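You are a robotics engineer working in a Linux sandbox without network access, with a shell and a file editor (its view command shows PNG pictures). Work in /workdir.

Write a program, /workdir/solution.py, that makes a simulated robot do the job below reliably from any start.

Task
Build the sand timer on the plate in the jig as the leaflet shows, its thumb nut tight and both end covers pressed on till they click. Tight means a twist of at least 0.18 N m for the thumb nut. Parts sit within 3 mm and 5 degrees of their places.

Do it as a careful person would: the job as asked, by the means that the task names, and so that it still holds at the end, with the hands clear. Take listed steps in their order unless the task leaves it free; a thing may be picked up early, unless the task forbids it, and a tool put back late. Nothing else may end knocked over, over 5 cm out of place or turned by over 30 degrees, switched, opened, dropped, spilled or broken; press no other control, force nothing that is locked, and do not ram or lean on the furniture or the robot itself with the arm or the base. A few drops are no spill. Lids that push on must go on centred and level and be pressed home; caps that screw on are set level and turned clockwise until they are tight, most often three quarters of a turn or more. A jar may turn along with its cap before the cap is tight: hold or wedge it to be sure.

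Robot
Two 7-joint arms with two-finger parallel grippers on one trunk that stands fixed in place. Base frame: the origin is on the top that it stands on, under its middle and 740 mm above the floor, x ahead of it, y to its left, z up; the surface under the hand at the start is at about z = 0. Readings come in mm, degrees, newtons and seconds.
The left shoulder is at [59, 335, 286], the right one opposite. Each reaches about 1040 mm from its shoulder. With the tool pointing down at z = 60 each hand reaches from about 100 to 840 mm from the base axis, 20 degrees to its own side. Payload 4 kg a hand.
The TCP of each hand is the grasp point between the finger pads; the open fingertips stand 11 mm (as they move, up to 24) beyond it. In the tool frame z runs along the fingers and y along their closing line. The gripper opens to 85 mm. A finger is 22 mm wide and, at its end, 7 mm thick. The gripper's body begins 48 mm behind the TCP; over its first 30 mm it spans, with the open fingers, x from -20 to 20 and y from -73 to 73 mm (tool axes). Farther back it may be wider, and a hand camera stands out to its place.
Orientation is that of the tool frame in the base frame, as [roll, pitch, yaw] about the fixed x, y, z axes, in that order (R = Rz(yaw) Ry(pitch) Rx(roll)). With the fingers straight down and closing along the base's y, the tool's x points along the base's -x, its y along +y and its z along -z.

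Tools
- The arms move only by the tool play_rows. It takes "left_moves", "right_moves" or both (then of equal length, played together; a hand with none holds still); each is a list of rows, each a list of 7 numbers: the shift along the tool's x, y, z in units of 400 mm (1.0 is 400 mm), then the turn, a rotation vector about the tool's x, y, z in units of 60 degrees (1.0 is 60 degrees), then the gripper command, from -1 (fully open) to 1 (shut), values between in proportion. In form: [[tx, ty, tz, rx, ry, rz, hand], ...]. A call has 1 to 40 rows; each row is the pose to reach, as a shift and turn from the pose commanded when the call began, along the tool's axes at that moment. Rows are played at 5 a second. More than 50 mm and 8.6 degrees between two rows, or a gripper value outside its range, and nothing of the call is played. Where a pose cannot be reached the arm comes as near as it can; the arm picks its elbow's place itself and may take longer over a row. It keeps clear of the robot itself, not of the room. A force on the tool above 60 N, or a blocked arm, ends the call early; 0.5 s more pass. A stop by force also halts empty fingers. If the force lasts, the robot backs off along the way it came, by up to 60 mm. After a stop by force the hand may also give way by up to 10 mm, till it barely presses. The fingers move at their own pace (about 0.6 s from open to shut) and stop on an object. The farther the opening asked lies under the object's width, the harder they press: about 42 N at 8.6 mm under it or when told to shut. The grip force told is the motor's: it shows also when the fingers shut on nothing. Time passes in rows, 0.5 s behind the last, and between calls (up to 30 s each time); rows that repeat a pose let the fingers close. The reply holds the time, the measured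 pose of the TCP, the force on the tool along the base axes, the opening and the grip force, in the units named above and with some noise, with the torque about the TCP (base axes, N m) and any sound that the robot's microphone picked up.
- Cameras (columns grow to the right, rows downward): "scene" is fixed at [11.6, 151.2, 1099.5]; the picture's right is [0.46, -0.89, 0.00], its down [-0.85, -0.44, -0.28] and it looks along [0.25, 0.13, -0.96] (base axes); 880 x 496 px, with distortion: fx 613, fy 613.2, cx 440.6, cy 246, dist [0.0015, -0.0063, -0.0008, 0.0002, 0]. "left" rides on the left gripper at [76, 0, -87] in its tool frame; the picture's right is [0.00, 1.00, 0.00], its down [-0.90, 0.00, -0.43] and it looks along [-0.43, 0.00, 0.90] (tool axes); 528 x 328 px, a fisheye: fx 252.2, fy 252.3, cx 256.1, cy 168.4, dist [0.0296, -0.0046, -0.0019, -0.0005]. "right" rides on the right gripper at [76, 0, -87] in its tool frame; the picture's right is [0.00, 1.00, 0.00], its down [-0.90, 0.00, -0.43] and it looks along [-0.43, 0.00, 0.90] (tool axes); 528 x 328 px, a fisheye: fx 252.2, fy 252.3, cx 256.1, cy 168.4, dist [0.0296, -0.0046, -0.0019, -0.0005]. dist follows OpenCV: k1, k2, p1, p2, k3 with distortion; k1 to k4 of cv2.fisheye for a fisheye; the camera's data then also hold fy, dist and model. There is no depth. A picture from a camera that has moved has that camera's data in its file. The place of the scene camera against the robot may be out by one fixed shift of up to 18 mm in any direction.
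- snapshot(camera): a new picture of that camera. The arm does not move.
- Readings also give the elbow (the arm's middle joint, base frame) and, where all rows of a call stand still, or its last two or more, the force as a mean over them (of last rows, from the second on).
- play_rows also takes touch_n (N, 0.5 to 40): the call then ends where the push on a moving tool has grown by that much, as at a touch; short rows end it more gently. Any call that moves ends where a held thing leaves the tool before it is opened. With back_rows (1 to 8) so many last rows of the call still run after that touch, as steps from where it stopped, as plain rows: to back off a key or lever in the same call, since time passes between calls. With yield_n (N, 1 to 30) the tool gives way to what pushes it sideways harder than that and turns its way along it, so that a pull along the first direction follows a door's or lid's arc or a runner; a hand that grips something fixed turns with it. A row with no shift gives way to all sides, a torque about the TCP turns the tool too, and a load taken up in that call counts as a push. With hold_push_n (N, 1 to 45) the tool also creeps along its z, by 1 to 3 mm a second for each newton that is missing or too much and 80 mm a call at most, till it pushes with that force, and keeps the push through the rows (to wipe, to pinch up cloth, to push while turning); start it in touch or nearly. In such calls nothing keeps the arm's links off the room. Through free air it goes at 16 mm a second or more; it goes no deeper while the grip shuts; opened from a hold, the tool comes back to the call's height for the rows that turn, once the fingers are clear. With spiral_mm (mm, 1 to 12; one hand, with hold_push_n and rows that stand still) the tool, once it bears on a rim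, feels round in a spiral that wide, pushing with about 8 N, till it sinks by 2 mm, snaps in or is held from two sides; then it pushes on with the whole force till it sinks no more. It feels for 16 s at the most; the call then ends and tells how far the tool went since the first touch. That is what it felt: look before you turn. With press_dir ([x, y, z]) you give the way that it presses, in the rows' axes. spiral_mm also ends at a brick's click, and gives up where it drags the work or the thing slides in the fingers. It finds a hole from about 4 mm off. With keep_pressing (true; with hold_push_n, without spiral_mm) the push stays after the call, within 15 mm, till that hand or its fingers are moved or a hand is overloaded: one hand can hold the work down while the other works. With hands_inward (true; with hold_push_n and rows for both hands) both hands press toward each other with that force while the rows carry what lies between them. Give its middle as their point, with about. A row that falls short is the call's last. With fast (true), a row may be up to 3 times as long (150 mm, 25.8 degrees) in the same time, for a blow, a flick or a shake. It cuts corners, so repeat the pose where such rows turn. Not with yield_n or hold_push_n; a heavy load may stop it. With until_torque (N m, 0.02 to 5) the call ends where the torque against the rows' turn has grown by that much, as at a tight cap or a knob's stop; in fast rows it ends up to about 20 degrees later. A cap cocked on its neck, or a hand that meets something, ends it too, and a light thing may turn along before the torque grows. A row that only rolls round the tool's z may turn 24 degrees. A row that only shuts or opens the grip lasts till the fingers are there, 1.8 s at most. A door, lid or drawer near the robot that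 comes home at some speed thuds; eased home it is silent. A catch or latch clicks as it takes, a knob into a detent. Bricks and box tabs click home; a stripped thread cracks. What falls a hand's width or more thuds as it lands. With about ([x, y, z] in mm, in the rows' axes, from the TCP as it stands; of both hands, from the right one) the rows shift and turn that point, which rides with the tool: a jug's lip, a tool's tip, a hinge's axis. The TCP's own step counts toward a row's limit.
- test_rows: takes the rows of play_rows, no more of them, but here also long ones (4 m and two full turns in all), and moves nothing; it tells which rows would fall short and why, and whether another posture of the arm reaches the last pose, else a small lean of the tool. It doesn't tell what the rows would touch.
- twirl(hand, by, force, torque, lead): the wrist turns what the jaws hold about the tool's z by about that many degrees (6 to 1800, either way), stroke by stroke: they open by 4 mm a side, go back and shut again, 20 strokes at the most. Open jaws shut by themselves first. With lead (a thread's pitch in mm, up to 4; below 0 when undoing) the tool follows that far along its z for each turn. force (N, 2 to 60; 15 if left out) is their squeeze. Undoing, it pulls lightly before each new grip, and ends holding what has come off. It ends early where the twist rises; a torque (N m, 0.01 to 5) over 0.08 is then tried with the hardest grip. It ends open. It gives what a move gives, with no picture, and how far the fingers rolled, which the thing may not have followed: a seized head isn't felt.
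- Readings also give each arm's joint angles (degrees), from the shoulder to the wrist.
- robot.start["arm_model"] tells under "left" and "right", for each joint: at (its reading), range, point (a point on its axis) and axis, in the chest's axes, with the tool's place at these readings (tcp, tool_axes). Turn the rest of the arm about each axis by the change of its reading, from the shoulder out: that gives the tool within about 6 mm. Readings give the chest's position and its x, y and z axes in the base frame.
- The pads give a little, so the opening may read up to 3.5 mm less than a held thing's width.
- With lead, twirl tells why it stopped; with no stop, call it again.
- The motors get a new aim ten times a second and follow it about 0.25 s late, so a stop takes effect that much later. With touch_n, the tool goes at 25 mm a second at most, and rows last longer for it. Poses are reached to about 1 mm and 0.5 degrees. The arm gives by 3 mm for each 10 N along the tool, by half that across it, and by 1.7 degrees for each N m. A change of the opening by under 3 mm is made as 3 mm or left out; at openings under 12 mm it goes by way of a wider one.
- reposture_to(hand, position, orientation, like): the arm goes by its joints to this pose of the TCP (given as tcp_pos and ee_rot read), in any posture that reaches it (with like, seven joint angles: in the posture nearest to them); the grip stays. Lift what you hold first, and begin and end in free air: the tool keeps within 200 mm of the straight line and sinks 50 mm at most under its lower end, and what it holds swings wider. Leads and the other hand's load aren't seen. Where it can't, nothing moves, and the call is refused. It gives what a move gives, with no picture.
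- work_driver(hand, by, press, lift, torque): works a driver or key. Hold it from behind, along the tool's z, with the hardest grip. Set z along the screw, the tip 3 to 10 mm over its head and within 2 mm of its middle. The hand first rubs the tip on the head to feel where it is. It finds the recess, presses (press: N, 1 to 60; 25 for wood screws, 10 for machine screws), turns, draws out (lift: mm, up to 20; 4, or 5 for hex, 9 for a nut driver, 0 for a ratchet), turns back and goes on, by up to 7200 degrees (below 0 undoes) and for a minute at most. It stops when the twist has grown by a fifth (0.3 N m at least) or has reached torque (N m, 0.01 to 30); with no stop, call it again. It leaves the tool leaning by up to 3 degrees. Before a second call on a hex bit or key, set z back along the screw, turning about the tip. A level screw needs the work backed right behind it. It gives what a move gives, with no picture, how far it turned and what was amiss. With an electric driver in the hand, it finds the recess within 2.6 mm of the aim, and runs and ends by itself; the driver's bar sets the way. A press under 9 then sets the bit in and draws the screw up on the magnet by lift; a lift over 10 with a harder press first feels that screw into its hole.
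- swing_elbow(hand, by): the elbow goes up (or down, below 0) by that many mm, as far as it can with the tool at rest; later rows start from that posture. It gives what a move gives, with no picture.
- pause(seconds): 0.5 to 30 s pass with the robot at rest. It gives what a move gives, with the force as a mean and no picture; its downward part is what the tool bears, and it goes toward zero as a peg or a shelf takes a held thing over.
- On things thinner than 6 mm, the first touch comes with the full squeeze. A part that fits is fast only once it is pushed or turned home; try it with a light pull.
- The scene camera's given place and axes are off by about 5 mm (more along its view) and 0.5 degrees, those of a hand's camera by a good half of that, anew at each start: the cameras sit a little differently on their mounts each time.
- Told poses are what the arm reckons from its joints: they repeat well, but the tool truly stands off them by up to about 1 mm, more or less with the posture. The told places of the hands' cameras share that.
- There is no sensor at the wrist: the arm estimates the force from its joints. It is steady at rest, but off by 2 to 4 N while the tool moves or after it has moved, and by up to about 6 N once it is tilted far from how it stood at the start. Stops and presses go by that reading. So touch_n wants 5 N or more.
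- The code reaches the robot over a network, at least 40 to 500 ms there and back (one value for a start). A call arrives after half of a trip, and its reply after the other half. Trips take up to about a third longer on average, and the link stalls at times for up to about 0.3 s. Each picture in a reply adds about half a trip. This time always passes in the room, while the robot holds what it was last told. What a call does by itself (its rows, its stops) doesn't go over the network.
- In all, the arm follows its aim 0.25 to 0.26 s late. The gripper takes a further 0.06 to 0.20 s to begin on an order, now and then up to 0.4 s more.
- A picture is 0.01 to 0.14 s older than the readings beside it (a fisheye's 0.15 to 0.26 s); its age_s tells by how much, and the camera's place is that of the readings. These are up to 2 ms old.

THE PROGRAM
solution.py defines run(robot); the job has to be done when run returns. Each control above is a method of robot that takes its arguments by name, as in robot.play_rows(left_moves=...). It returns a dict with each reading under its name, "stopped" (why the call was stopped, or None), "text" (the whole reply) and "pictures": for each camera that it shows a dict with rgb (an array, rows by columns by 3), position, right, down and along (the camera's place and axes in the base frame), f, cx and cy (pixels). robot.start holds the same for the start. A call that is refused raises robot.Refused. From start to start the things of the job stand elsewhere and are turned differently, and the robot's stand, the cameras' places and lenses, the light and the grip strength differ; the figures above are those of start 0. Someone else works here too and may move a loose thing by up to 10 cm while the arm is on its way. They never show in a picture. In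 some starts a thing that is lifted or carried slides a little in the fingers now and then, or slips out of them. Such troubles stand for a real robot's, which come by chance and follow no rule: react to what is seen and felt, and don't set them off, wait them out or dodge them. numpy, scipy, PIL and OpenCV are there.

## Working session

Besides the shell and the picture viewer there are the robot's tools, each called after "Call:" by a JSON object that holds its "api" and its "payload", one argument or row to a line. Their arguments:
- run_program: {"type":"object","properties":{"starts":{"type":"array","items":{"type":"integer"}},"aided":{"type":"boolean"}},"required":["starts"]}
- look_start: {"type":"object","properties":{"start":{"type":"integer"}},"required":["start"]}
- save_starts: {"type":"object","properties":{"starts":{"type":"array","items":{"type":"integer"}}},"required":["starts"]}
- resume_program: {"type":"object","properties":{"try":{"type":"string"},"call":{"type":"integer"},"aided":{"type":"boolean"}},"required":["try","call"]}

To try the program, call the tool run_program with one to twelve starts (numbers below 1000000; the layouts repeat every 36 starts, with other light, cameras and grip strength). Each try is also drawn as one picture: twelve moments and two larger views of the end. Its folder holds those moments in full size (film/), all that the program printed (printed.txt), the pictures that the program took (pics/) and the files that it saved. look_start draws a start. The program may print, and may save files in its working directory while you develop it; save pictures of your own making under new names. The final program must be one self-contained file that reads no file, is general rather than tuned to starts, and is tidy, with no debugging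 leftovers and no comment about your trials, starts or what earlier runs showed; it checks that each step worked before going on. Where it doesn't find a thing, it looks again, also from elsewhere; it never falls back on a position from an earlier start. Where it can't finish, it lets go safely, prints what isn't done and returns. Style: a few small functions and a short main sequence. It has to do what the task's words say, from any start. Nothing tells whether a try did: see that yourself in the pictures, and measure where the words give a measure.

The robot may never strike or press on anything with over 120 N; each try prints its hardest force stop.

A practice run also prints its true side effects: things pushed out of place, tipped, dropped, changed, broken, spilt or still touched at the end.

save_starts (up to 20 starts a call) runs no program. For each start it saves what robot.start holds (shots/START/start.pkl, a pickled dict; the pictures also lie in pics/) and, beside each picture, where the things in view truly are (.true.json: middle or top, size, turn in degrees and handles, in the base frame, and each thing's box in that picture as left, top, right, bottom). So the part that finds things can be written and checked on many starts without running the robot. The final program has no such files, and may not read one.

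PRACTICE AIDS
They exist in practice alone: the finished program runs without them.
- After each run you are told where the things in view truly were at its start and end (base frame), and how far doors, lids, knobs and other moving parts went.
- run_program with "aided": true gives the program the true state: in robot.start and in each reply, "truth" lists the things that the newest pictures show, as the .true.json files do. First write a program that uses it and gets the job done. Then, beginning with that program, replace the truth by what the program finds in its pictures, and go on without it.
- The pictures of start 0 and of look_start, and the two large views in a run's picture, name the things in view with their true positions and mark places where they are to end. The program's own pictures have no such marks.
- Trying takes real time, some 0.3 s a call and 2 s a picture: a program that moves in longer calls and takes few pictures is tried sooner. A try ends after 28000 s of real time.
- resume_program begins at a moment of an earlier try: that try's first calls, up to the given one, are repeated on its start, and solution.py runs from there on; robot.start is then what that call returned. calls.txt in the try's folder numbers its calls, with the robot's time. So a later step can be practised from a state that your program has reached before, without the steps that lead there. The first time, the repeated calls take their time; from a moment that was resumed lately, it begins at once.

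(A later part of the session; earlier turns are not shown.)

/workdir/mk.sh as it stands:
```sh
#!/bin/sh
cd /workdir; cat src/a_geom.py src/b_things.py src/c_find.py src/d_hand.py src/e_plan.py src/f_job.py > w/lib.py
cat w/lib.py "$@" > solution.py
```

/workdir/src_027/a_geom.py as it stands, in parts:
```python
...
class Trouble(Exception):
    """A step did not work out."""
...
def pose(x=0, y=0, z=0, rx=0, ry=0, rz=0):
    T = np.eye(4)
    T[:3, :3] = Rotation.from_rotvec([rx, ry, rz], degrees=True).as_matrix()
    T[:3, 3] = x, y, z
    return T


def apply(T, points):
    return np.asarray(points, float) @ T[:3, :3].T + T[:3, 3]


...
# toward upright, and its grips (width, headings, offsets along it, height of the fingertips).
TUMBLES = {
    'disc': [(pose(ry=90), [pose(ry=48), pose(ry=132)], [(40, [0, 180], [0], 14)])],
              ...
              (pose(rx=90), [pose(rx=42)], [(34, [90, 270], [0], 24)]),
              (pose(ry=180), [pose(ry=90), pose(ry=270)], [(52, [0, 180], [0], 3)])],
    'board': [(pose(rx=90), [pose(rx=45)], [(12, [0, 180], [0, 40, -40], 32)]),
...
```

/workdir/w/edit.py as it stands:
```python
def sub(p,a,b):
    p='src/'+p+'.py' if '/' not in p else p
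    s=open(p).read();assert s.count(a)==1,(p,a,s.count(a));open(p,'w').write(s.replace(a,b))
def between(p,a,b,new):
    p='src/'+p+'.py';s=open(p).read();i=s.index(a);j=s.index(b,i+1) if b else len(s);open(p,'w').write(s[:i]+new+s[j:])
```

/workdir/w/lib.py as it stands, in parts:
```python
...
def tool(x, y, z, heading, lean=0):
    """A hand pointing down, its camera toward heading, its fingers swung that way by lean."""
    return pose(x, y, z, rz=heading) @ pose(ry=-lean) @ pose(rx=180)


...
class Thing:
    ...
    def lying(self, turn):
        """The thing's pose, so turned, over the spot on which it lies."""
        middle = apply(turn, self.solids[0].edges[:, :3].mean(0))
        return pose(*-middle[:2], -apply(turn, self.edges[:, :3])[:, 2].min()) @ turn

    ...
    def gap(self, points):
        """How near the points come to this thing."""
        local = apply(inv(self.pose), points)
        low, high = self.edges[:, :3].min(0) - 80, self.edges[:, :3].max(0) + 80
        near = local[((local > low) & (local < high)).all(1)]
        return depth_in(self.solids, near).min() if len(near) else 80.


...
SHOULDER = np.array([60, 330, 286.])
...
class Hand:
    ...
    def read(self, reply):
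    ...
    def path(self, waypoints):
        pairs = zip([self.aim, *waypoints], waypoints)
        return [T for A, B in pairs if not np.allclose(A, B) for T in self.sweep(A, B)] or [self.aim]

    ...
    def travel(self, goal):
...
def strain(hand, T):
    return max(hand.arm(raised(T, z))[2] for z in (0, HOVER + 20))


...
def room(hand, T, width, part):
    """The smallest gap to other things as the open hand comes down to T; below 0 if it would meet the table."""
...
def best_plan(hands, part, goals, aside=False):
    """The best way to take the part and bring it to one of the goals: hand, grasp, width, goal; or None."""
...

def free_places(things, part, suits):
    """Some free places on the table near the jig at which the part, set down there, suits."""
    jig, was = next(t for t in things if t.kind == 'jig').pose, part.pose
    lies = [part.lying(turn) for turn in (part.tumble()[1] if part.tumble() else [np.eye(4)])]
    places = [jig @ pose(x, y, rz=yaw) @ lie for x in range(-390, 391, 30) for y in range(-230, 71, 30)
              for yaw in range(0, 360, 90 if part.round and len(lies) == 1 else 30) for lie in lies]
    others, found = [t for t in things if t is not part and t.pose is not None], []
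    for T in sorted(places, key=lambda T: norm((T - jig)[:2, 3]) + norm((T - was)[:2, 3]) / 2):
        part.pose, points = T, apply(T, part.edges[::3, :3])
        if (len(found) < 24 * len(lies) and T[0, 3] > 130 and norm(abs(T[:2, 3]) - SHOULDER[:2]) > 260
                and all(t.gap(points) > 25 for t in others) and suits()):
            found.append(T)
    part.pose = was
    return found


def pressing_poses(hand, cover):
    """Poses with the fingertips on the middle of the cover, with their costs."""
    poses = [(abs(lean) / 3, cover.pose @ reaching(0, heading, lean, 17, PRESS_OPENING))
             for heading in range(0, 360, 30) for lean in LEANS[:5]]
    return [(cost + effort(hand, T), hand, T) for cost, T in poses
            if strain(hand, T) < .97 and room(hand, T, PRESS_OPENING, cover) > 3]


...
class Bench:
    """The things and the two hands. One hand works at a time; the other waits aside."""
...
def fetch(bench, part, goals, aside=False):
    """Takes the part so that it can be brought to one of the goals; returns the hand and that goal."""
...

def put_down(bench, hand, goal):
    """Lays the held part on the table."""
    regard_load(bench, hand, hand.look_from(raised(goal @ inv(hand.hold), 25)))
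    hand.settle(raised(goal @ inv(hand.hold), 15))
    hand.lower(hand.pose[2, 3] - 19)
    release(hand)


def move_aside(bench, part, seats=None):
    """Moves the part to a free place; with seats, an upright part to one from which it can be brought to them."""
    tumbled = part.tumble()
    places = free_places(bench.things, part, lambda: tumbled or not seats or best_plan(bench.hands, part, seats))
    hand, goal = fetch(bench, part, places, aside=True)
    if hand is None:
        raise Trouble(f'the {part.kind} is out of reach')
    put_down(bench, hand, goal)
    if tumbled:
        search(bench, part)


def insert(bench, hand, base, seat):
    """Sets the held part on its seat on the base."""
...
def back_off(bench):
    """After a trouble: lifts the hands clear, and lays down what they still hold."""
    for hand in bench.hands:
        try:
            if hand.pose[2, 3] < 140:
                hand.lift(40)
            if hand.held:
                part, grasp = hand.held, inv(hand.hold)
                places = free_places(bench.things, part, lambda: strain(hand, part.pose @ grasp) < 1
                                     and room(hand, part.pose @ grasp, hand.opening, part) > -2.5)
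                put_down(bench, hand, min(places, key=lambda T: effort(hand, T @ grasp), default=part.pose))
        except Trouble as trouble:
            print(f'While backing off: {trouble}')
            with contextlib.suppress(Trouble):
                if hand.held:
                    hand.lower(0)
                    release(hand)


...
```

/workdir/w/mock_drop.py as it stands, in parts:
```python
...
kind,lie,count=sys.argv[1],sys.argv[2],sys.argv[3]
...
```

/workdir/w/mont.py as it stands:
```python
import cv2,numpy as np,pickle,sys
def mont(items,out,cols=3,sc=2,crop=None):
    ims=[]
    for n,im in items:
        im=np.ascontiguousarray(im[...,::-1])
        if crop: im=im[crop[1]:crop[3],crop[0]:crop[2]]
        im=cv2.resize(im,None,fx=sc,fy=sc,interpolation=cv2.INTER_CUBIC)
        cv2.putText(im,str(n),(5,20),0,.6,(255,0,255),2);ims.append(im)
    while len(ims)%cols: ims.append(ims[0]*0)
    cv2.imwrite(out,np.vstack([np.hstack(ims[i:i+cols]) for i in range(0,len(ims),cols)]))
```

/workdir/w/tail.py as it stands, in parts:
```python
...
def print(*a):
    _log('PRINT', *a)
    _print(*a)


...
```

```bash
cd /workdir; md5sum solution.py runs/030_start84/solution.py; tail -22 runs/030_start84/calls.txt | cut -c1-220; grep -n twirl runs/030_start84/calls.txt | cut -c1-260; ls runs/030_start84/pics | tail -8
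```

```text
5a4ffad9e980b566836ad8d82e4019b1  solution.py
5a4ffad9e980b566836ad8d82e4019b1  runs/030_start84/solution.py
387 792.7 s snapshot
388 802.8 s play_rows
389 805.8 s play_rows
390 811.2 s play_rows
391 812.2 s play_rows
392 814.0 s play_rows
393 815.0 s play_rows
394 816.1 s play_rows
395 820.0 s play_rows
396 821.0 s play_rows
397 822.8 s play_rows
398 823.7 s play_rows
399 824.7 s play_rows
400 827.1 s play_rows
401 829.1 s play_rows
402 831.1 s play_rows
403 833.1 s play_rows
404 835.2 s play_rows
405 836.6 s play_rows
406 838.1 s play_rows
407 842.8 s play_rows
408 847.5 s play_rows
249:249 476.2 s twirl
259:259 540.8 s twirl
269:269 605.1 s twirl
279:279 632.2 s twirl
414_right.json
414_right.png
417_right.json
417_right.png
428_right.json
428_right.png
431_right.json
431_right.png
```

View /workdir/runs/030_start84/film.png

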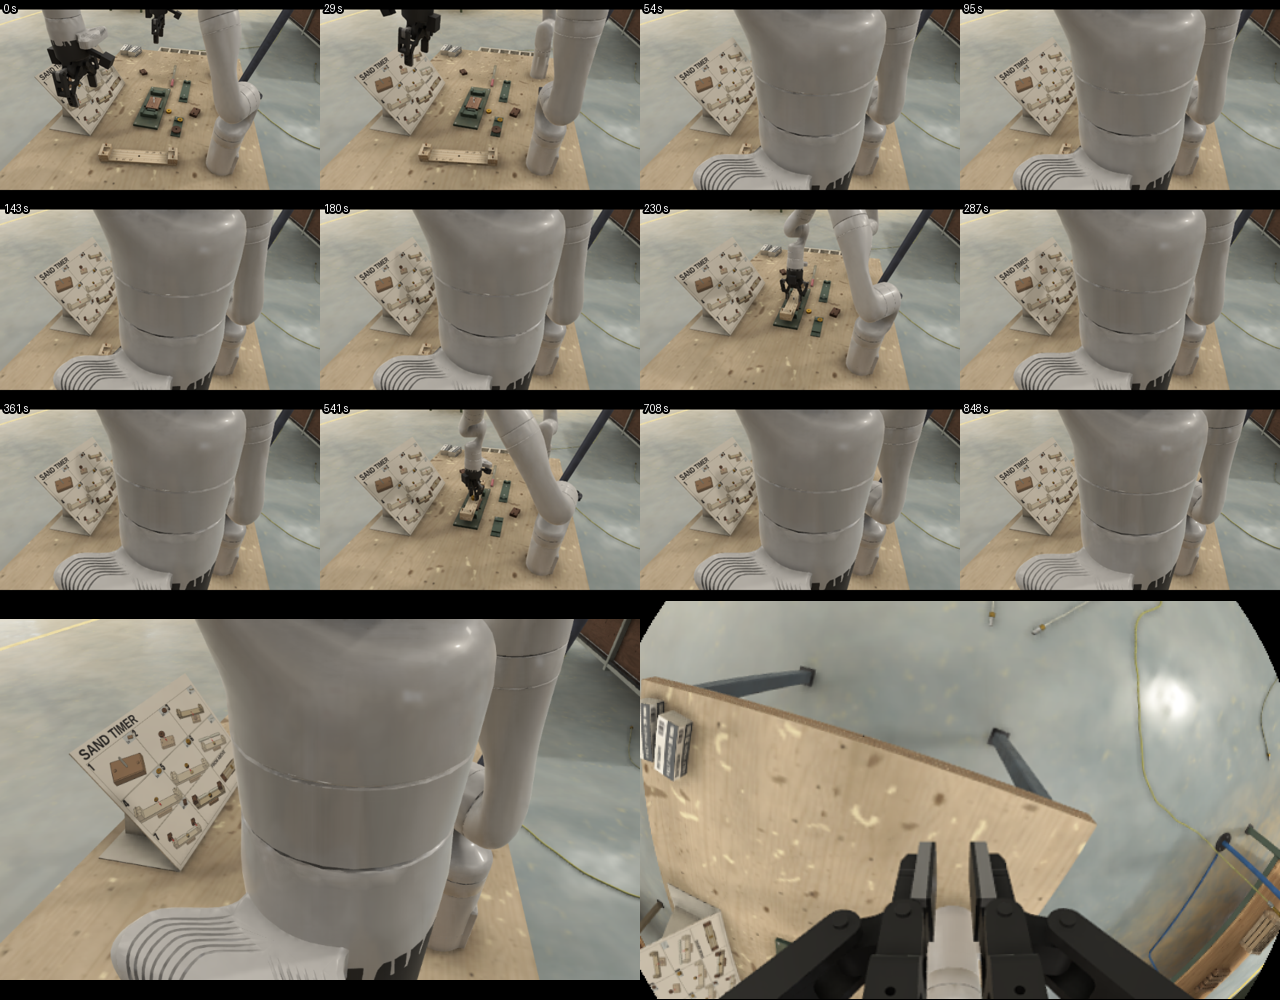

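```bash
cd /workdir; cat > w/pics.py <<'E'
import sys,glob,cv2;sys.path.insert(0,'w')
from mont import mont
items=[]
for a in sys.argv[1:]:
    run,idx=a.split(':');F=sorted(glob.glob(f'runs/{run}/pics/*.png'))
    items+=[(f"{run[9:]} {F[int(i)].split('/')[-1][:-4]}",cv2.imread(F[int(i)])[...,::-1].copy()) for i in idx.split(',')]
mont(items,'w/a.png',cols=4,sc=.72)
E
ls runs/030_start93/pics/*.png | tail -34 | sed 's/.*\///; s/.png//' | tr '\n' ' '; python3 w/pics.py 030_start84:-2,-1 030_start93:-25,-23,-21,-19,-18,-17,-16,-14,-13,-11,-9,-7,-5,-1
```

```text
335_left 341_right 344_right 353_right 357_right 367_right 370_right 374_right 377_right 390_right 393_right 403_right 406_right 418_right 421_right 424_right 427_right 434_left 437_left 440_left 446_right 449_right 460_right 463_right 473_right 476_right 483_left 486_left 496_left 499_left 509_left 512_left 523_left 526_left 
```

View /workdir/w/a.png

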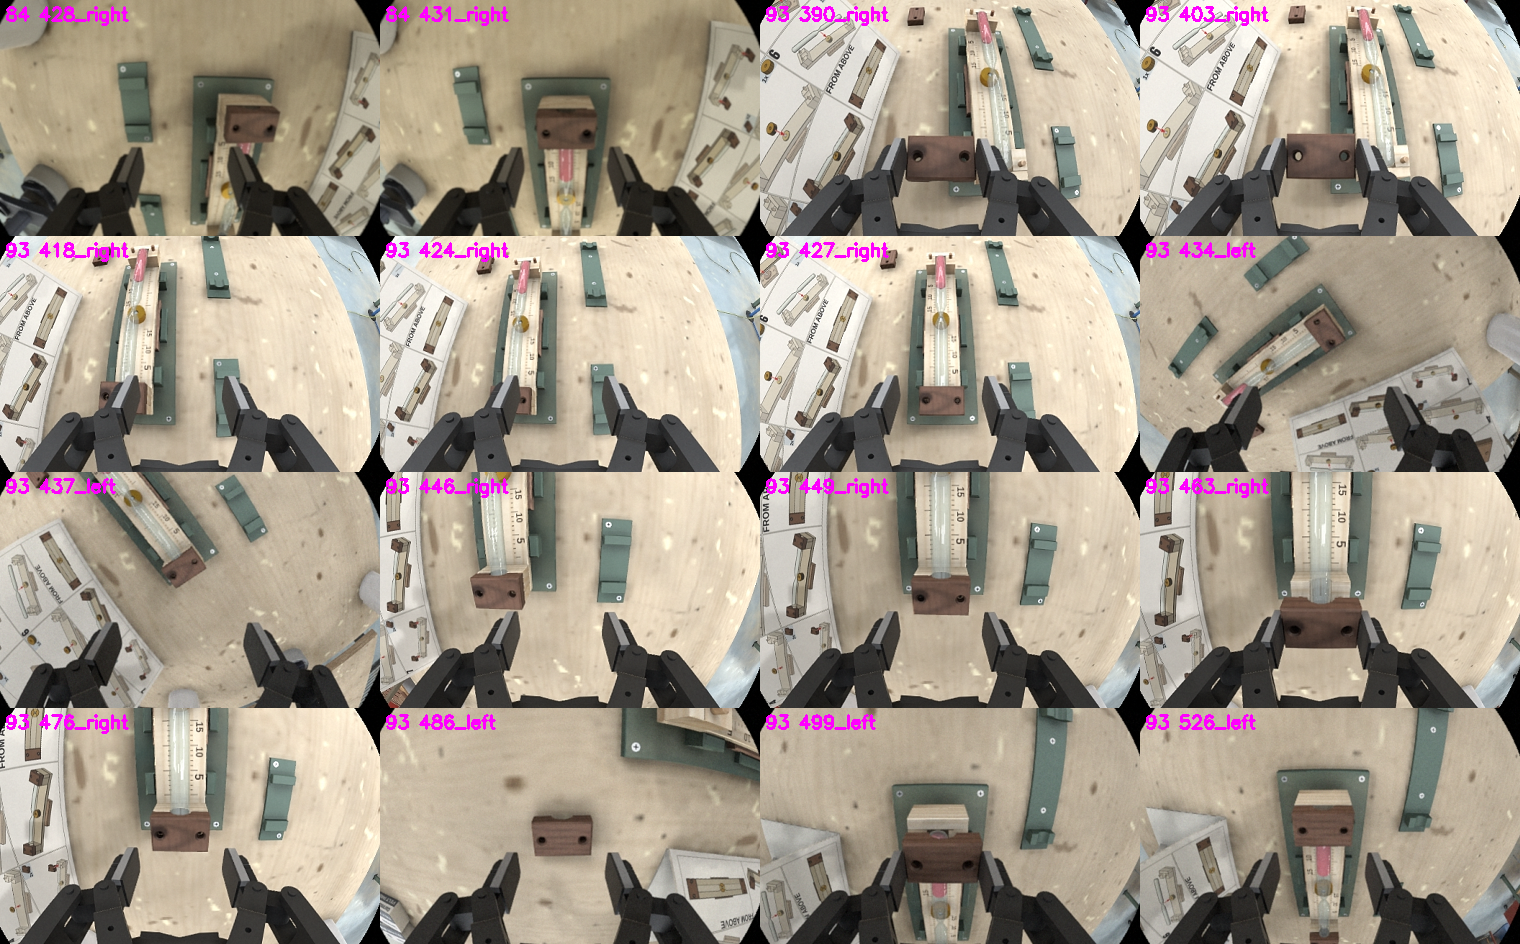

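```bash
cd /workdir; cat > w/lookend.py <<'E'


def run(robot):
    bench = Bench(robot)
    hand = bench.hands[0]
    hand.jaws = 85
    hand.travel(tool(370, 60, 330, 0))
    for t in robot.snapshot(camera='left')['truth']:
        print(t['name'], t['centre'], t['yaw'], t['tilt'])
E
./mk.sh w/lookend.py
```

```text
(no output)
```

Call:
{"api": "resume_program", "payload": {
  "try": "030_start84",
  "call": 408,
  "aided": true
}}

```text
start 84: the program crashed; ended at 848 s after 0 calls; force stops 0; side effects: none; picture: runs/031_start84/film.png
truly, at the start (base frame, mm): spacer disc middle [235.0, 208.0, 16.0], turned -90.0 degrees; brass washer middle [228.0, 143.0, 15.0], turned -95.0 degrees; scale board middle [347.0, 369.0, 25.0], turned 9.0 degrees; sand glass middle [325.0, -255.0, 9.0], turned 94.0 degrees; thumb nut middle [290.0, 87.0, 6.0], turned 156.0 degrees; end cover middle [167.0, 70.0, 9.0], turned 163.0 degrees; end cover middle [519.0, -251.0, 9.0], turned 38.0 degrees; wall plate middle [370.0, 60.0, 34.0], turned -90.0 degrees; leaflet middle [677.0, 105.0, 133.0], turned -89.0 degrees
truly, at the end (base frame, mm): spacer disc middle [370.0, 59.0, 29.0], turned -77.0 degrees; brass washer middle [371.0, 60.0, 45.0], turned -63.0 degrees; scale board middle [370.0, 60.0, 57.0], turned -90.0 degrees; sand glass middle [370.0, 60.0, 71.0], turned 90.0 degrees; thumb nut middle [370.0, 60.0, 52.0], turned 135.0 degrees; end cover middle [370.0, -63.0, 80.0], turned -91.0 degrees; end cover middle [370.0, 183.0, 80.0], turned 90.0 degrees
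Traceback (most recent call last):
  File "solution.py", line 1344, in run
    bench = Bench(robot)
  File "solution.py", line 925, in __init__
    self.hands = [Hand(robot, side, self.things) for side in ('left', 'right')]
                  ~~~~^^^^^^^^^^^^^^^^^^^^^^^^^^
  File "solution.py", line 547, in __init__
    picture, camera = robot.start['pictures'][side], np.eye(4)
                      ~~~~~~~~~~~~~~~~~~~~~~~^^^^^^
KeyError: 'left'
```

```bash
cd /workdir; ./mk.sh; md5sum solution.py w/final_030.py
```

```text
5a4ffad9e980b566836ad8d82e4019b1  solution.py
5a4ffad9e980b566836ad8d82e4019b1  w/final_030.py
```

Call:
{"api": "run_program", "payload": {
  "starts": [96,97,98,99,100,101,102,103,104,105,106,107],
  "aided": false
}}

```text
start 96: the program ran to its end; ended at 1058 s after 518 calls; force stops 0; side effects: none; picture: runs/032_start96/film.png
truly, at the start (base frame, mm): spacer disc middle [508.0, 65.0, 16.0], turned 180.0 degrees; brass washer middle [441.0, 71.0, 15.0], turned -178.0 degrees; scale board middle [693.0, -120.0, 25.0], turned 18.0 degrees; sand glass middle [222.0, -111.0, 20.0], turned 93.0 degrees; thumb nut middle [362.0, 212.0, 6.0], turned -146.0 degrees; end cover middle [357.0, 103.0, 9.0], turned -179.0 degrees; end cover middle [43.0, 142.0, 9.0], turned -67.0 degrees; wall plate middle [360.0, -70.0, 34.0], turned 180.0 degrees; leaflet middle [368.0, -368.0, 133.0], turned -178.0 degrees
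truly, at the end (base frame, mm): scale board middle [359.0, -70.0, 57.0], turned 0.0 degrees; sand glass middle [358.0, -70.0, 71.0], turned 180.0 degrees; thumb nut middle [360.0, -70.0, 52.0], turned 179.0 degrees; end cover middle [482.0, -71.0, 81.0], turned -179.0 degrees; end cover middle [260.0, -2.0, 17.0], turned 178.0 degrees
cover: it slipped out of the fingers; looking again
cover: the cover is out of reach; looking again
cover: the cover is out of reach; looking again
cover: the cover is out of reach; looking again
cover: the cover is out of reach; looking again
cover: the cover is out of reach; looking again
cover: the cover is out of reach; looking again
cover: the cover is out of reach; looking again
cover: the cover is out of reach; looking again
Stopped: the cover could not be handled. Not done: second cover, covers pressed home

start 97: the program ran to its end; ended at 910 s after 414 calls; force stops 0; side effects: none; picture: runs/032_start97/film.png
truly, at the start (base frame, mm): spacer disc middle [185.0, 358.0, 16.0], turned -90.0 degrees; brass washer middle [185.0, 292.0, 15.0], turned -90.0 degrees; scale board middle [352.0, 545.0, 25.0], turned 110.0 degrees; sand glass middle [303.0, -91.0, 9.0], turned -57.0 degrees; thumb nut middle [70.0, 167.0, 6.0], turned 45.0 degrees; end cover middle [87.0, 57.0, 9.0], turned -67.0 degrees; end cover middle [291.0, -139.0, 9.0], turned -126.0 degrees; leaflet middle [546.0, 192.0, 133.0], turned -90.0 degrees; wall plate middle [320.0, 210.0, 34.0], turned -90.0 degrees
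truly, at the end (base frame, mm): scale board middle [320.0, 210.0, 57.0], turned -90.0 degrees; sand glass middle [320.0, 210.0, 71.0], turned -90.0 degrees; thumb nut middle [320.0, 210.0, 52.0], turned -3.0 degrees; end cover middle [320.0, 87.0, 80.0], turned -90.0 degrees; end cover middle [320.0, 333.0, 80.0], turned 91.0 degrees

start 98: the program ran to its end; ended at 789 s after 417 calls; force stops 0; side effects: none; picture: runs/032_start98/film.png
truly, at the start (base frame, mm): spacer disc middle [184.0, 315.0, 16.0], turned -87.0 degrees; brass washer middle [185.0, 242.0, 15.0], turned -90.0 degrees; scale board middle [390.0, 420.0, 25.0], turned -2.0 degrees; sand glass middle [258.0, -42.0, 12.0], turned -45.0 degrees; thumb nut middle [238.0, 344.0, 6.0], turned 166.0 degrees; end cover middle [414.0, -39.0, 9.0], turned -68.0 degrees; end cover middle [238.0, -187.0, 9.0], turned 33.0 degrees; wall plate middle [320.0, 160.0, 34.0], turned -90.0 degrees; leaflet middle [569.0, 138.0, 133.0], turned -92.0 degrees
truly, at the end (base frame, mm): scale board middle [320.0, 160.0, 57.0], turned -90.0 degrees; sand glass middle [320.0, 160.0, 71.0], turned -90.0 degrees; thumb nut middle [320.0, 160.0, 52.0], turned 115.0 degrees; end cover middle [319.0, 37.0, 80.0], turned -90.0 degrees; end cover middle [321.0, 283.0, 80.0], turned 89.0 degrees
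disc: it slipped out of the fingers; looking again
board: it slipped out of the fingers; looking again

start 99: the program ran to its end; ended at 1007 s after 476 calls; force stops 0; side effects: none; picture: runs/032_start99/film.png
truly, at the start (base frame, mm): spacer disc middle [235.0, 208.0, 16.0], turned -90.0 degrees; brass washer middle [235.0, 142.0, 15.0], turned -90.0 degrees; scale board middle [274.0, 379.0, 25.0], turned 45.0 degrees; sand glass middle [258.0, -68.0, 17.0], turned -176.0 degrees; thumb nut middle [344.0, -129.0, 6.0], turned 161.0 degrees; end cover middle [506.0, -133.0, 9.0], turned 104.0 degrees; end cover middle [272.0, -255.0, 9.0], turned -75.0 degrees; wall plate middle [370.0, 60.0, 34.0], turned -90.0 degrees; leaflet middle [580.0, 128.0, 133.0], turned -91.0 degrees
truly, at the end (base frame, mm): scale board middle [370.0, 59.0, 57.0], turned -90.0 degrees; sand glass middle [371.0, 59.0, 71.0], turned -90.0 degrees; thumb nut middle [370.0, 60.0, 52.0], turned 172.0 degrees; end cover middle [370.0, 182.0, 80.0], turned 90.0 degrees; end cover middle [370.0, -64.0, 80.0], turned -90.0 degrees
board: it slipped out of the fingers; looking whether it fell into place
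cover: it slipped out of the fingers; looking again

start 100: the program ran to its end; ended at 729 s after 393 calls; force stops 0; side effects: none; picture: runs/032_start100/film.png
truly, at the start (base frame, mm): spacer disc middle [185.0, 158.0, 16.0], turned -90.0 degrees; brass washer middle [185.0, 92.0, 15.0], turned -90.0 degrees; scale board middle [338.0, 232.0, 25.0], turned 175.0 degrees; sand glass middle [227.0, -187.0, 17.0], turned -157.0 degrees; thumb nut middle [113.0, 232.0, 6.0], turned -27.0 degrees; end cover middle [35.0, -97.0, 9.0], turned -43.0 degrees; end cover middle [280.0, -304.0, 9.0], turned -26.0 degrees; leaflet middle [551.0, -60.0, 133.0], turned -100.0 degrees; wall plate middle [320.0, 10.0, 34.0], turned -90.0 degrees
truly, at the end (base frame, mm): scale board middle [320.0, 11.0, 57.0], turned -90.0 degrees; sand glass middle [320.0, 11.0, 71.0], turned 90.0 degrees; thumb nut middle [320.0, 10.0, 52.0], turned 31.0 degrees; end cover middle [319.0, 134.0, 80.0], turned -90.0 degrees; end cover middle [321.0, -112.0, 80.0], turned -90.0 degrees

start 101: the program ran to its end; ended at 675 s after 366 calls; force stops 0; side effects: none; picture: runs/032_start101/film.png
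truly, at the start (base frame, mm): spacer disc middle [185.0, 208.0, 16.0], turned -90.0 degrees; brass washer middle [188.0, 144.0, 15.0], turned -81.0 degrees; scale board middle [316.0, 419.0, 25.0], turned 59.0 degrees; sand glass middle [383.0, -273.0, 9.0], turned -178.0 degrees; thumb nut middle [267.0, 246.0, 6.0], turned 54.0 degrees; end cover middle [82.0, -134.0, 9.0], turned -117.0 degrees; end cover middle [390.0, -186.0, 9.0], turned -139.0 degrees; leaflet middle [541.0, -24.0, 133.0], turned -89.0 degrees; wall plate middle [320.0, 60.0, 34.0], turned -90.0 degrees
truly, at the end (base frame, mm): scale board middle [320.0, 60.0, 57.0], turned -90.0 degrees; sand glass middle [320.0, 60.0, 71.0], turned -90.0 degrees; thumb nut middle [320.0, 60.0, 52.0], turned 19.0 degrees; end cover middle [320.0, -63.0, 80.0], turned -90.0 degrees; end cover middle [319.0, 183.0, 80.0], turned -90.0 degrees

start 102: the program ran to its end; ended at 724 s after 381 calls; force stops 0; side effects: none; picture: runs/032_start102/film.png
truly, at the start (base frame, mm): spacer disc middle [447.0, -116.0, 16.0], turned 2.0 degrees; brass washer middle [508.0, -115.0, 15.0], turned 0.0 degrees; scale board middle [311.0, -141.0, 25.0], turned 106.0 degrees; sand glass middle [638.0, -147.0, 9.0], turned 180.0 degrees; thumb nut middle [403.0, 91.0, 6.0], turned -144.0 degrees; end cover middle [749.0, -195.0, 9.0], turned 98.0 degrees; end cover middle [846.0, 93.0, 9.0], turned 4.0 degrees; leaflet middle [639.0, 284.0, 133.0], turned -7.0 degrees; wall plate middle [590.0, 20.0, 34.0], turned 0.0 degrees
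truly, at the end (base frame, mm): scale board middle [590.0, 20.0, 57.0], turned 180.0 degrees; sand glass middle [592.0, 20.0, 71.0], turned 180.0 degrees; thumb nut middle [590.0, 20.0, 52.0], turned -149.0 degrees; end cover middle [467.0, 20.0, 80.0], turned 0.0 degrees; end cover middle [713.0, 20.0, 80.0], turned 0.0 degrees

start 103: the program ran to its end; ended at 743 s after 375 calls; force stops 0; side effects: none; picture: runs/032_start103/film.png
truly, at the start (base frame, mm): spacer disc middle [235.0, 108.0, 16.0], turned -90.0 degrees; brass washer middle [235.0, 42.0, 15.0], turned -90.0 degrees; scale board middle [377.0, 339.0, 25.0], turned 46.0 degrees; sand glass middle [238.0, -77.0, 13.0], turned 122.0 degrees; thumb nut middle [141.0, -101.0, 6.0], turned 113.0 degrees; end cover middle [284.0, -66.0, 9.0], turned -161.0 degrees; end cover middle [374.0, -334.0, 9.0], turned 69.0 degrees; wall plate middle [370.0, -40.0, 34.0], turned -90.0 degrees; leaflet middle [644.0, 35.0, 133.0], turned -102.0 degrees
truly, at the end (base frame, mm): scale board middle [370.0, -40.0, 57.0], turned -90.0 degrees; sand glass middle [370.0, -39.0, 71.0], turned 90.0 degrees; thumb nut middle [370.0, -40.0, 52.0], turned 123.0 degrees; end cover middle [370.0, -163.0, 80.0], turned 90.0 degrees; end cover middle [370.0, 83.0, 80.0], turned 90.0 degrees

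start 104: the program ran to its end; ended at 739 s after 380 calls; force stops 0; side effects: none; picture: runs/032_start104/film.png
truly, at the start (base frame, mm): spacer disc middle [235.0, 308.0, 16.0], turned -90.0 degrees; brass washer middle [235.0, 242.0, 15.0], turned -90.0 degrees; scale board middle [302.0, 481.0, 25.0], turned -56.0 degrees; sand glass middle [418.0, -119.0, 9.0], turned 71.0 degrees; thumb nut middle [143.0, -86.0, 6.0], turned -156.0 degrees; end cover middle [320.0, -56.0, 9.0], turned 72.0 degrees; end cover middle [316.0, -147.0, 9.0], turned -79.0 degrees; wall plate middle [370.0, 160.0, 34.0], turned -90.0 degrees; leaflet middle [640.0, 172.0, 133.0], turned -89.0 degrees
truly, at the end (base frame, mm): scale board middle [370.0, 160.0, 57.0], turned -90.0 degrees; sand glass middle [370.0, 159.0, 71.0], turned 90.0 degrees; thumb nut middle [370.0, 160.0, 52.0], turned -130.0 degrees; end cover middle [370.0, 37.0, 80.0], turned 90.0 degrees; end cover middle [371.0, 283.0, 80.0], turned -90.0 degrees

start 105: the program ran to its end; ended at 960 s after 450 calls; force stops 0; side effects: none; picture: runs/032_start105/film.png
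truly, at the start (base frame, mm): spacer disc middle [235.0, 208.0, 16.0], turned -90.0 degrees; brass washer middle [235.0, 142.0, 15.0], turned -90.0 degrees; scale board middle [341.0, 357.0, 25.0], turned -18.0 degrees; sand glass middle [393.0, -265.0, 9.0], turned -112.0 degrees; thumb nut middle [115.0, -155.0, 6.0], turned -53.0 degrees; end cover middle [367.0, -158.0, 9.0], turned -74.0 degrees; end cover middle [475.0, -192.0, 9.0], turned 32.0 degrees; leaflet middle [620.0, 142.0, 133.0], turned -90.0 degrees; wall plate middle [370.0, 60.0, 34.0], turned -90.0 degrees
truly, at the end (base frame, mm): scale board middle [370.0, 60.0, 57.0], turned -90.0 degrees; sand glass middle [370.0, 61.0, 71.0], turned -90.0 degrees; thumb nut middle [370.0, 60.0, 52.0], turned -25.0 degrees; end cover middle [370.0, 183.0, 80.0], turned -90.0 degrees; end cover middle [370.0, -63.0, 80.0], turned 91.0 degrees
board: it slipped out of the fingers; looking again
board: it slipped out of the fingers; looking again

start 106: the program ran to its end; ended at 740 s after 396 calls; force stops 0; side effects: none; picture: runs/032_start106/film.png
truly, at the start (base frame, mm): spacer disc middle [235.0, 308.0, 16.0], turned -90.0 degrees; brass washer middle [235.0, 242.0, 15.0], turned -90.0 degrees; scale board middle [378.0, 518.0, 25.0], turned 61.0 degrees; sand glass middle [371.0, 2.0, 19.0], turned -29.0 degrees; thumb nut middle [282.0, 303.0, 6.0], turned -88.0 degrees; end cover middle [220.0, 120.0, 9.0], turned 105.0 degrees; end cover middle [394.0, -211.0, 9.0], turned -40.0 degrees; leaflet middle [653.0, 71.0, 133.0], turned -90.0 degrees; wall plate middle [370.0, 160.0, 34.0], turned -90.0 degrees
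truly, at the end (base frame, mm): scale board middle [370.0, 160.0, 57.0], turned -90.0 degrees; sand glass middle [370.0, 160.0, 71.0], turned -90.0 degrees; thumb nut middle [370.0, 160.0, 52.0], turned -62.0 degrees; end cover middle [371.0, 37.0, 80.0], turned 90.0 degrees; end cover middle [369.0, 283.0, 80.0], turned -90.0 degrees

start 107: the program ran to its end; ended at 826 s after 410 calls; force stops 0; side effects: none; picture: runs/032_start107/film.png
truly, at the start (base frame, mm): spacer disc middle [392.0, -65.0, 16.0], turned 0.0 degrees; brass washer middle [458.0, -65.0, 15.0], turned 0.0 degrees; scale board middle [455.0, -196.0, 25.0], turned -179.0 degrees; sand glass middle [686.0, 135.0, 9.0], turned -5.0 degrees; thumb nut middle [569.0, -116.0, 6.0], turned -90.0 degrees; end cover middle [730.0, 37.0, 9.0], turned -109.0 degrees; end cover middle [801.0, 61.0, 9.0], turned -11.0 degrees; wall plate middle [540.0, 70.0, 34.0], turned 0.0 degrees; leaflet middle [647.0, 330.0, 133.0], turned -11.0 degrees
truly, at the end (base frame, mm): brass washer middle [540.0, 70.0, 45.0], turned 45.0 degrees; scale board middle [540.0, 70.0, 57.0], turned -180.0 degrees; sand glass middle [541.0, 70.0, 71.0], turned 0.0 degrees; thumb nut middle [540.0, 70.0, 52.0], turned -93.0 degrees; end cover middle [417.0, 69.0, 80.0], turned -180.0 degrees; end cover middle [663.0, 71.0, 80.0], turned 0.0 degrees
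```

```bash
cd /workdir; ls runs/032_start96/pics/*.png | tail -52 | sed 's/.*\///; s/.png//' | tr '\n' ' '; python3 w/pics.py 032_start96:-3,-2,-1,-14; cat w/mock_drop.py
```

```text
372_right 375_right 384_right 387_right 390_right 393_right 406_right 409_right 412_right 417_right 420_right 423_right 428_left 432_left 435_left 438_left 443_right 446_right 449_right 452_right 456_right 459_right 463_right 466_right 469_right 473_right 476_right 480_right 485_left 488_left 491_left 494_left 499_right 502_right 505_right 508_right 511_right 514_right 518_right 522_right 525_right 529_right 532_right 535_right 542_left 545_left 548_left 551_left 555_right 558_right 561_right 564_right """mock_drop.py kind lie count: a fallen part at random places, perfect robot"""
import sys
kind,lie,count=sys.argv[1],sys.argv[2],sys.argv[3]
exec(open('w/mock.py').read().split('with Pool(2)')[0])
SEAT={'disc':26,'board':32,'washer':44,'nut':47,'glass':71}
TURN={'up':np.eye(4),'side':pose(ry=90),'back':pose(rx=180),'end':pose(rx=90)}
def srch(b,p):
    t=tilt_of(p.pose);xy=apply(p.pose,p.solids[0].edges[:,:3].mean(0))[:2];ax=p.pose[:,0 if p.kind=='board' else 1];yaw=np.degrees(np.arctan2(ax[1],ax[0]))-90*(p.kind!='board')
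    if 35<t<55 or p.round and 125<t: p.pose=pose(*xy,rz=yaw)
    elif 125<t<140: p.pose=pose(*xy,rz=yaw+180*(p.pose[2,1]<0))@p.lying(pose(rx=90))
    elif p.kind=='cover' and p.pose[2,0]>.9: p.pose=p.pose@pose(rz=180)
lib.search=srch
def att(b,p,action,*d): return action(b,p,*d)
lib.attempt=attempt=att
def one(n):
    rng=np.random.default_rng(n);tr=truth(n%36);R=Robot(n%36);t0=time.time();b=Bench(R)
    lib.print=lambda *a:R.log.append('!!'+' '.join(a)[:60])
    J=tr['jig'][0];b.set_jig(J);b['leaflet'].pose=tr['leaflet'][0]
    for p in b.loose():
        p.pose=tr[p.kind].pop()
        if p.kind=='glass':
            T=resting(p,p.pose,b.things);T[2,3]=p.pose[2,3];p.pose=T
    order=['disc','board','washer','nut','glass','cover']
    for k in order[:order.index(kind)]: b[k].pose,b[k].fixed=raised(J,SEAT[k]),True
    p=b[kind];was=p.pose;base,seat={'disc':('plate',pose(z=26)),'board':('plate',pose(z=32)),'washer':('board',pose(z=12)),'nut':('board',pose(z=20.7)),'glass':('board',pose(z=39)),'cover':('board',pose(123,0,40.2))}[kind]
    goal=b[base].pose@seat
    for _ in range(500):
        t=rng.uniform(0,1);xy=was[:2,3]*(1-t)+goal[:2,3]*t+rng.normal(size=2)*25
        T=pose(*xy,rz=rng.uniform(0,360) if kind!='board' else yaw_of(was)*(1-t)+t*(yaw_of(was)+wrap(2*(yaw_of(goal)-yaw_of(was)))/2)+rng.normal()*8)
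        T=resting(p,T,b.things)
        if lie!='up': T=T@p.lying(TURN[lie])
        pts=apply(T,p.edges[:,:3])
        if all(o.gap(pts)>-.6 for o in b.things if o is not p) and (kind=='board' or np.ptp(ground(b.things,apply(pose(*xy),[(7*i,7*j,0) for i,j in FOUR])))<1): break
    p.pose=T;inj=(inv(J)@T)[:3,3].round()
    for h in b.hands: h.lift(380-h.pose[2,3])
    try: attempt(b,p,install,b[base],seat);ok='ok'
    except Trouble as e: ok='FAIL '+str(e)[:22]
    except Exception as e: ok=traceback.format_exc()[-400:]
    return f'{n} {ok} {time.time()-t0:.0f}s at {inj} yaw {yaw_of(inv(J)@T):.0f} t{tilt_of(T):.0f} '+' '.join(R.log[:7])
with Pool(2) as p:
    for o in p.imap(one,[int(a) for a in count.split(',')] if ',' in count else range(int(count))): print(o[:190],flush=True)
```

View /workdir/w/a.png

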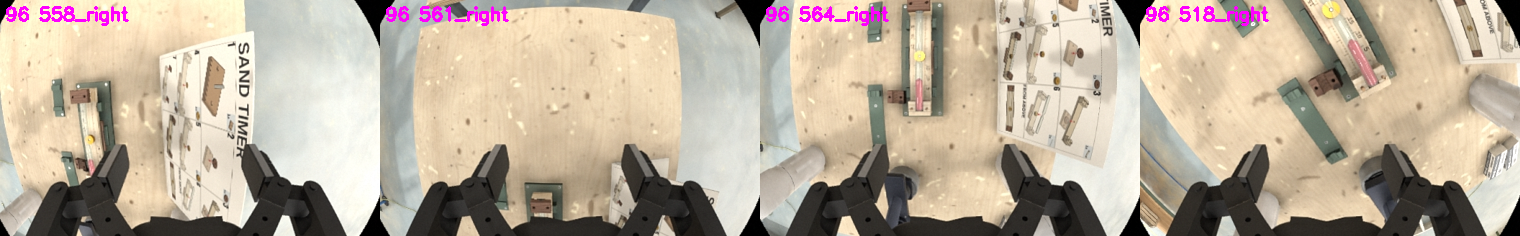

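```bash
cd /workdir; cat runs/032_start96/pics/518_right.json | head -c 900; python3 - <<'E'
import cv2,numpy as np
o=[]
for n,(x,y) in (('518_right',(258,115)),('564_right',(190,135))):
    im=cv2.imread(f'/workdir/runs/032_start96/pics/{n}.png');o.append(cv2.resize(im[y-70:y+70,x-80:x+80],None,fx=3.5,fy=3.5,interpolation=cv2.INTER_CUBIC))
cv2.imwrite('/workdir/w/a.png',np.hstack(o))
E
```

```text
{"position": [326.1, -37.4, 326.1], "right": [-0.5128, -0.8585, 0.0003], "down": [-0.7744, 0.4627, 0.4315], "along": [-0.3706, 0.2211, -0.9021], "f": 252.2, "cx": 256.1, "cy": 168.4, "fy": 252.3, "dist": [0.0296, -0.0046, -0.0019, -0.0005], "model": "fisheye", "age_s": 0.251}
```

View /workdir/w/a.png

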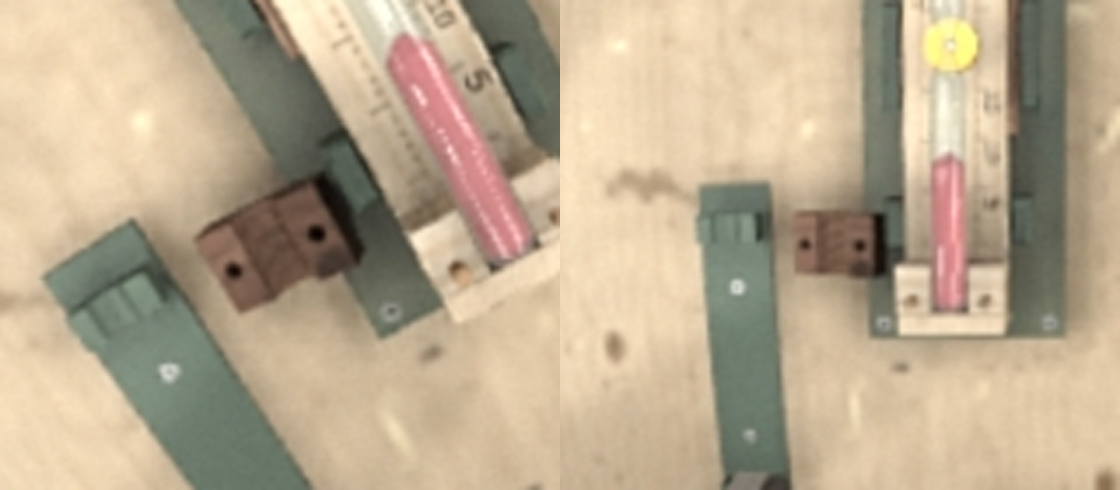

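```bash
cd /workdir; cp -r src src_032; python3 - <<'E'
s=open('w/mock_drop.py').read()
s=s.replace("    p.pose=T;inj=","    if lie=='back' and n==96: T=pose(260,-2,17,rz=178)@pose(rx=19)@pose(ry=180)@pose(z=-8.5)\n    p.pose=T;inj=")
s=s.replace("t=rng.uniform(0,1);xy","t=rng.uniform(.5,1);xy")
s=s.replace("print(o[:190],flush=True)","print(o[:190] if 'FAIL' in o or ',' in count or ' ok ' not in o else o.split()[0]+':'+str(o.count('aside')),end='\\n' if ' ok ' not in o else ' ',flush=True)")
open('w/mock_drop.py','w').write(s)
E
OMP_NUM_THREADS=1 python3 w/mock_drop.py cover back 96,96; python3 - <<'E'
import sys;sys.path.insert(0,'/workdir/w')
from edit import *
f='a_geom' if 'TUMBLES = {' in open('src/a_geom.py').read() else 'b_things'
sub(f,"[pose(ry=90), pose(ry=270)], [(52, [0, 180], [0], 3)])],","[pose(ry=90), pose(ry=270)], [(52, [0, 180], [0], 3), (34, [90, 270], [0], 3)])],")
sub('e_plan','''def free_places(things, part, suits):
    """Some free places on the table near the jig at which the part, set down there, suits."""
    jig, was = next(t for t in things if t.kind == 'jig').pose, part.pose
    lies = [part.lying(turn) for turn in (part.tumble()[1] if part.tumble() else [np.eye(4)])]
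''','''def ways_to_lie(part):
    """Lists of turns at which the part may be set down: tipped toward upright, else as it lies."""
    tumble = part.tumble()
    return [tumble[1], [tumble[0]]] if tumble else [[np.eye(4)]]


def free_places(things, part, turns, suits):
    """Some free places on the table near the jig at which the part, set down at one of the turns, suits."""
    jig, was = next(t for t in things if t.kind == 'jig').pose, part.pose
    lies = [part.lying(turn) for turn in turns]
''')
sub('e_plan',"90 if part.round and len(lies) == 1 else 30","90 if part.round and not part.tumble() else 30")
between('f_job',"    tumbled = part.tumble()\n","    put_down(bench, hand, goal)\n    if tumbled",'''    tumbled = part.tumble()
    for turns in ways_to_lie(part):
        places = free_places(bench.things, part, turns,
                             lambda: tumbled or not seats or best_plan(bench.hands, part, seats))
        hand, goal = fetch(bench, part, places, aside=True)
        if hand:
            break
    else:
        raise Trouble(f'the {part.kind} is out of reach')
''')
sub('f_job','''                places = free_places(bench.things, part, lambda: strain(hand, part.pose @ grasp) < 1
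                                     and room(hand, part.pose @ grasp, hand.opening, part) > -2.5)
''','''                places = free_places(bench.things, part, ways_to_lie(part)[-1],
                                     lambda: strain(hand, part.pose @ grasp) < 1
                                     and room(hand, part.pose @ grasp, hand.opening, part) > -2.5)
''')
E
./mk.sh; echo; OMP_NUM_THREADS=1 python3 w/mock_drop.py cover back 96,96; echo; for a in "cover back" "cover side"; do echo "== $a"; OMP_NUM_THREADS=1 timeout 270 python3 w/mock_drop.py $a 24; echo; done
```

```text
96 FAIL the cover is out of re 1s at [100. -71.  25.] yaw 178 t161 
96 FAIL the cover is out of re 1s at [100. -71.  25.] yaw 178 t161 

96 FAIL there is no way to tak 16s at [100. -71.  25.] yaw 178 t161 co:r180w34 aside co:l180 aside co:l180 aside co:l180w34
96 FAIL there is no way to tak 16s at [100. -71.  25.] yaw 178 t161 co:r180w34 aside co:l180 aside co:l180 aside co:l180w34

== cover back
0:3 1:3 2:3 3:2 4:2 5:2 6:2 7:2 8:2 9 FAIL the cover is out of re 1s at [133.  38.  29.] yaw 100 t180 
10:3 11:3 12:2 13:2 14:3 15:3 16 FAIL the cover is out of re 1s at [126.  35.  29.] yaw -145 t180 
17:3 18:2 19:2 20 FAIL there is no way to tak 17s at [193. -50.  17.] yaw 21 t180 co:l180 aside co:l180 aside co:l180 aside co:l180w34
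21:3 22:2 23:2 
== cover side
0:1 1:1 2:1 3:1 4:1 5:1 6:1 7:1 8:1 9 FAIL the cover is out of re 4s at [135.  30.  29.] yaw 100 t90 
10:1 11:1 12:1 13:1 14:1 15:1 16:1 17:1 18:1 19:1 20:1 21:1 22:1 23:1 
```

```bash
cd /workdir; python3 - <<'E'
import sys;sys.path.insert(0,'/workdir/w')
from edit import *
f='a_geom' if 'TUMBLES = {' in open('src/a_geom.py').read() else 'b_things'
sub(f,"[pose(ry=90), pose(ry=270)], [(52, [0, 180], [0], 3), (34","[pose(ry=103), pose(ry=257)], [(52, [0, 180], [0], 3), (34")
between('e_plan',"def ways_to_lie(","def pressing_poses(",'''def free_places(things, part, turns, suits=lambda: True):
    """Some free places on the table near the jig at which the part, set down at one of the turns, suits."""
    jig, was = next(t for t in things if t.kind == 'jig').pose, part.pose
    lies, step = [part.lying(turn) for turn in turns], 90 if part.round and not part.tumble() else 30
    places = [jig @ pose(x, y, rz=yaw) @ lie for x in range(-390, 391, 30) for y in range(-230, 71, 30)
              for yaw in range(0, 360, step) for lie in lies]
    others, found = [t for t in things if t is not part and t.pose is not None], []
    for T in sorted(places, key=lambda T: norm((T - jig)[:2, 3]) + norm((T - was)[:2, 3]) / 2):
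        part.pose, points = T, apply(T, part.edges[::3, :3])
        if (len(found) < 24 * len(lies) and T[0, 3] > 130 and norm(abs(T[:2, 3]) - SHOULDER[:2]) > 260
                and all(t.gap(points) > 25 for t in others) and suits()):
            found.append(T)
    part.pose = was
    return found


def better_places(hands, part, seats):
    """Lists of places for a part that can't stay: tipped toward upright if it has tumbled, else as it lies."""
    things, tumble = hands[0].things, part.tumble()
    if tumble:
        tipped = free_places(things, part, tumble[1])
        yield tipped
        yield free_places(things, part, tumble[:1], lambda: best_plan(hands, part, tipped, aside=True))
    else:
        yield free_places(things, part, [np.eye(4)], lambda: not seats or best_plan(hands, part, seats))


''')
between('f_job',"    for turns in ways_to_lie(part):","        hand, goal = fetch(bench, part, places, aside=True)",'''    for places in better_places(bench.hands, part, seats):
''')
sub('f_job',"places = free_places(bench.things, part, ways_to_lie(part)[-1],","places = free_places(bench.things, part, (part.tumble() or [np.eye(4)])[:1],")
s=open('w/mock_drop.py').read()
s=s.replace("    elif 125<t<140:","    elif p.kind=='cover' and 100<t<110: p.pose=pose(*xy,rz=yaw+180*(p.pose[2,0]>0))@p.lying(pose(ry=90))\n    elif 125<t<140:")
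open('w/mock_drop.py','w').write(s)
E
./mk.sh; OMP_NUM_THREADS=1 python3 w/mock_drop.py cover back 96,20; echo; for a in "cover back" "cover end" "nut side"; do echo "== $a"; OMP_NUM_THREADS=1 timeout 185 python3 w/mock_drop.py $a 24; echo; done
```

```text
96 ok 234s at [100. -71.  25.] yaw 178 t161 co:r180w34 aside co:r156 aside co:r90 aside co:r 20 ok 427s at [193. -50.  17.] yaw 21 t180 co:l168 aside co:r132 aside co:l90 aside co:r(gap4) 
== cover back
0:3 1:2 2:2 3:2 4:2 5:2 6:3 7:2 8:2 
Still running in the background as job /tmp/bash_jobs.1000/aa44710323bc (pid 11406).
```

```bash
cd /workdir; kill -- -$(cat /tmp/bash_jobs.1000/aa44710323bc/pid) 2>/dev/null; pkill -f mock_drop; python3 - <<'E'
import sys;sys.path.insert(0,'/workdir/w')
from edit import *
sub('e_plan',"def free_places(things, part, turns, suits=lambda: True):","def free_places(things, part, turns, suits=lambda: True, clearance=25):")
sub('e_plan',"all(t.gap(points) > 25 for t in others) and suits()","all(t.gap(points) > clearance for t in others) and suits()")
sub('e_plan','''        tipped = free_places(things, part, tumble[1])
        yield tipped
        yield free_places(things, part, tumble[:1], lambda: best_plan(hands, part, tipped, aside=True))
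''','''        yield free_places(things, part, tumble[1])
        yield free_places(things, part, tumble[:1], clearance=25 if part.kind == 'board' else 70)
''')
E
./mk.sh; OMP_NUM_THREADS=1 timeout 100 python3 w/mock_drop.py cover back 96,20; echo; for a in "cover back" "cover end"; do echo "== $a"; OMP_NUM_THREADS=1 timeout 230 python3 w/mock_drop.py $a 24; echo; done
```

```text
96 ok 11s at [100. -71.  25.] yaw 178 t161 co:r180w34 aside co:r156 aside co:r90 aside HIGH340 20 FAIL there is no way to tak 24s at [193. -50.  17.] yaw 21 t180 co:l168 aside co:r168w34 aside co:r180 aside co:l168w34

== cover back
0:3 1:2 2:2 3:2 4:2 5:2 6:3 7:2 8:2 9 FAIL the cover is out of re 2s at [133.  38.  29.] yaw 100 t180 
10:3 11:3 12:2 13:2 14:3 15:3 16 FAIL the cover is out of re 1s at [126.  35.  29.] yaw -145 t180 
17:2 18:2 19:2 20 FAIL there is no way to tak 24s at [193. -50.  17.] yaw 21 t180 co:l168 aside co:r168w34 aside co:r180 aside co:l168w34
21:3 22:2 23:2 
== cover end
0:1 1:1 2:1 3:1 4:1 5:1 6:1 7:1 8:1 9:1 10:1 11:1 12:1 13:1 14:1 15:1 16:2 17 FAIL the cover is out of re 2s at [189.   1.  26.] yaw -5 t90 
18:1 19:1 20:1 21:1 22:1 23:1 
```

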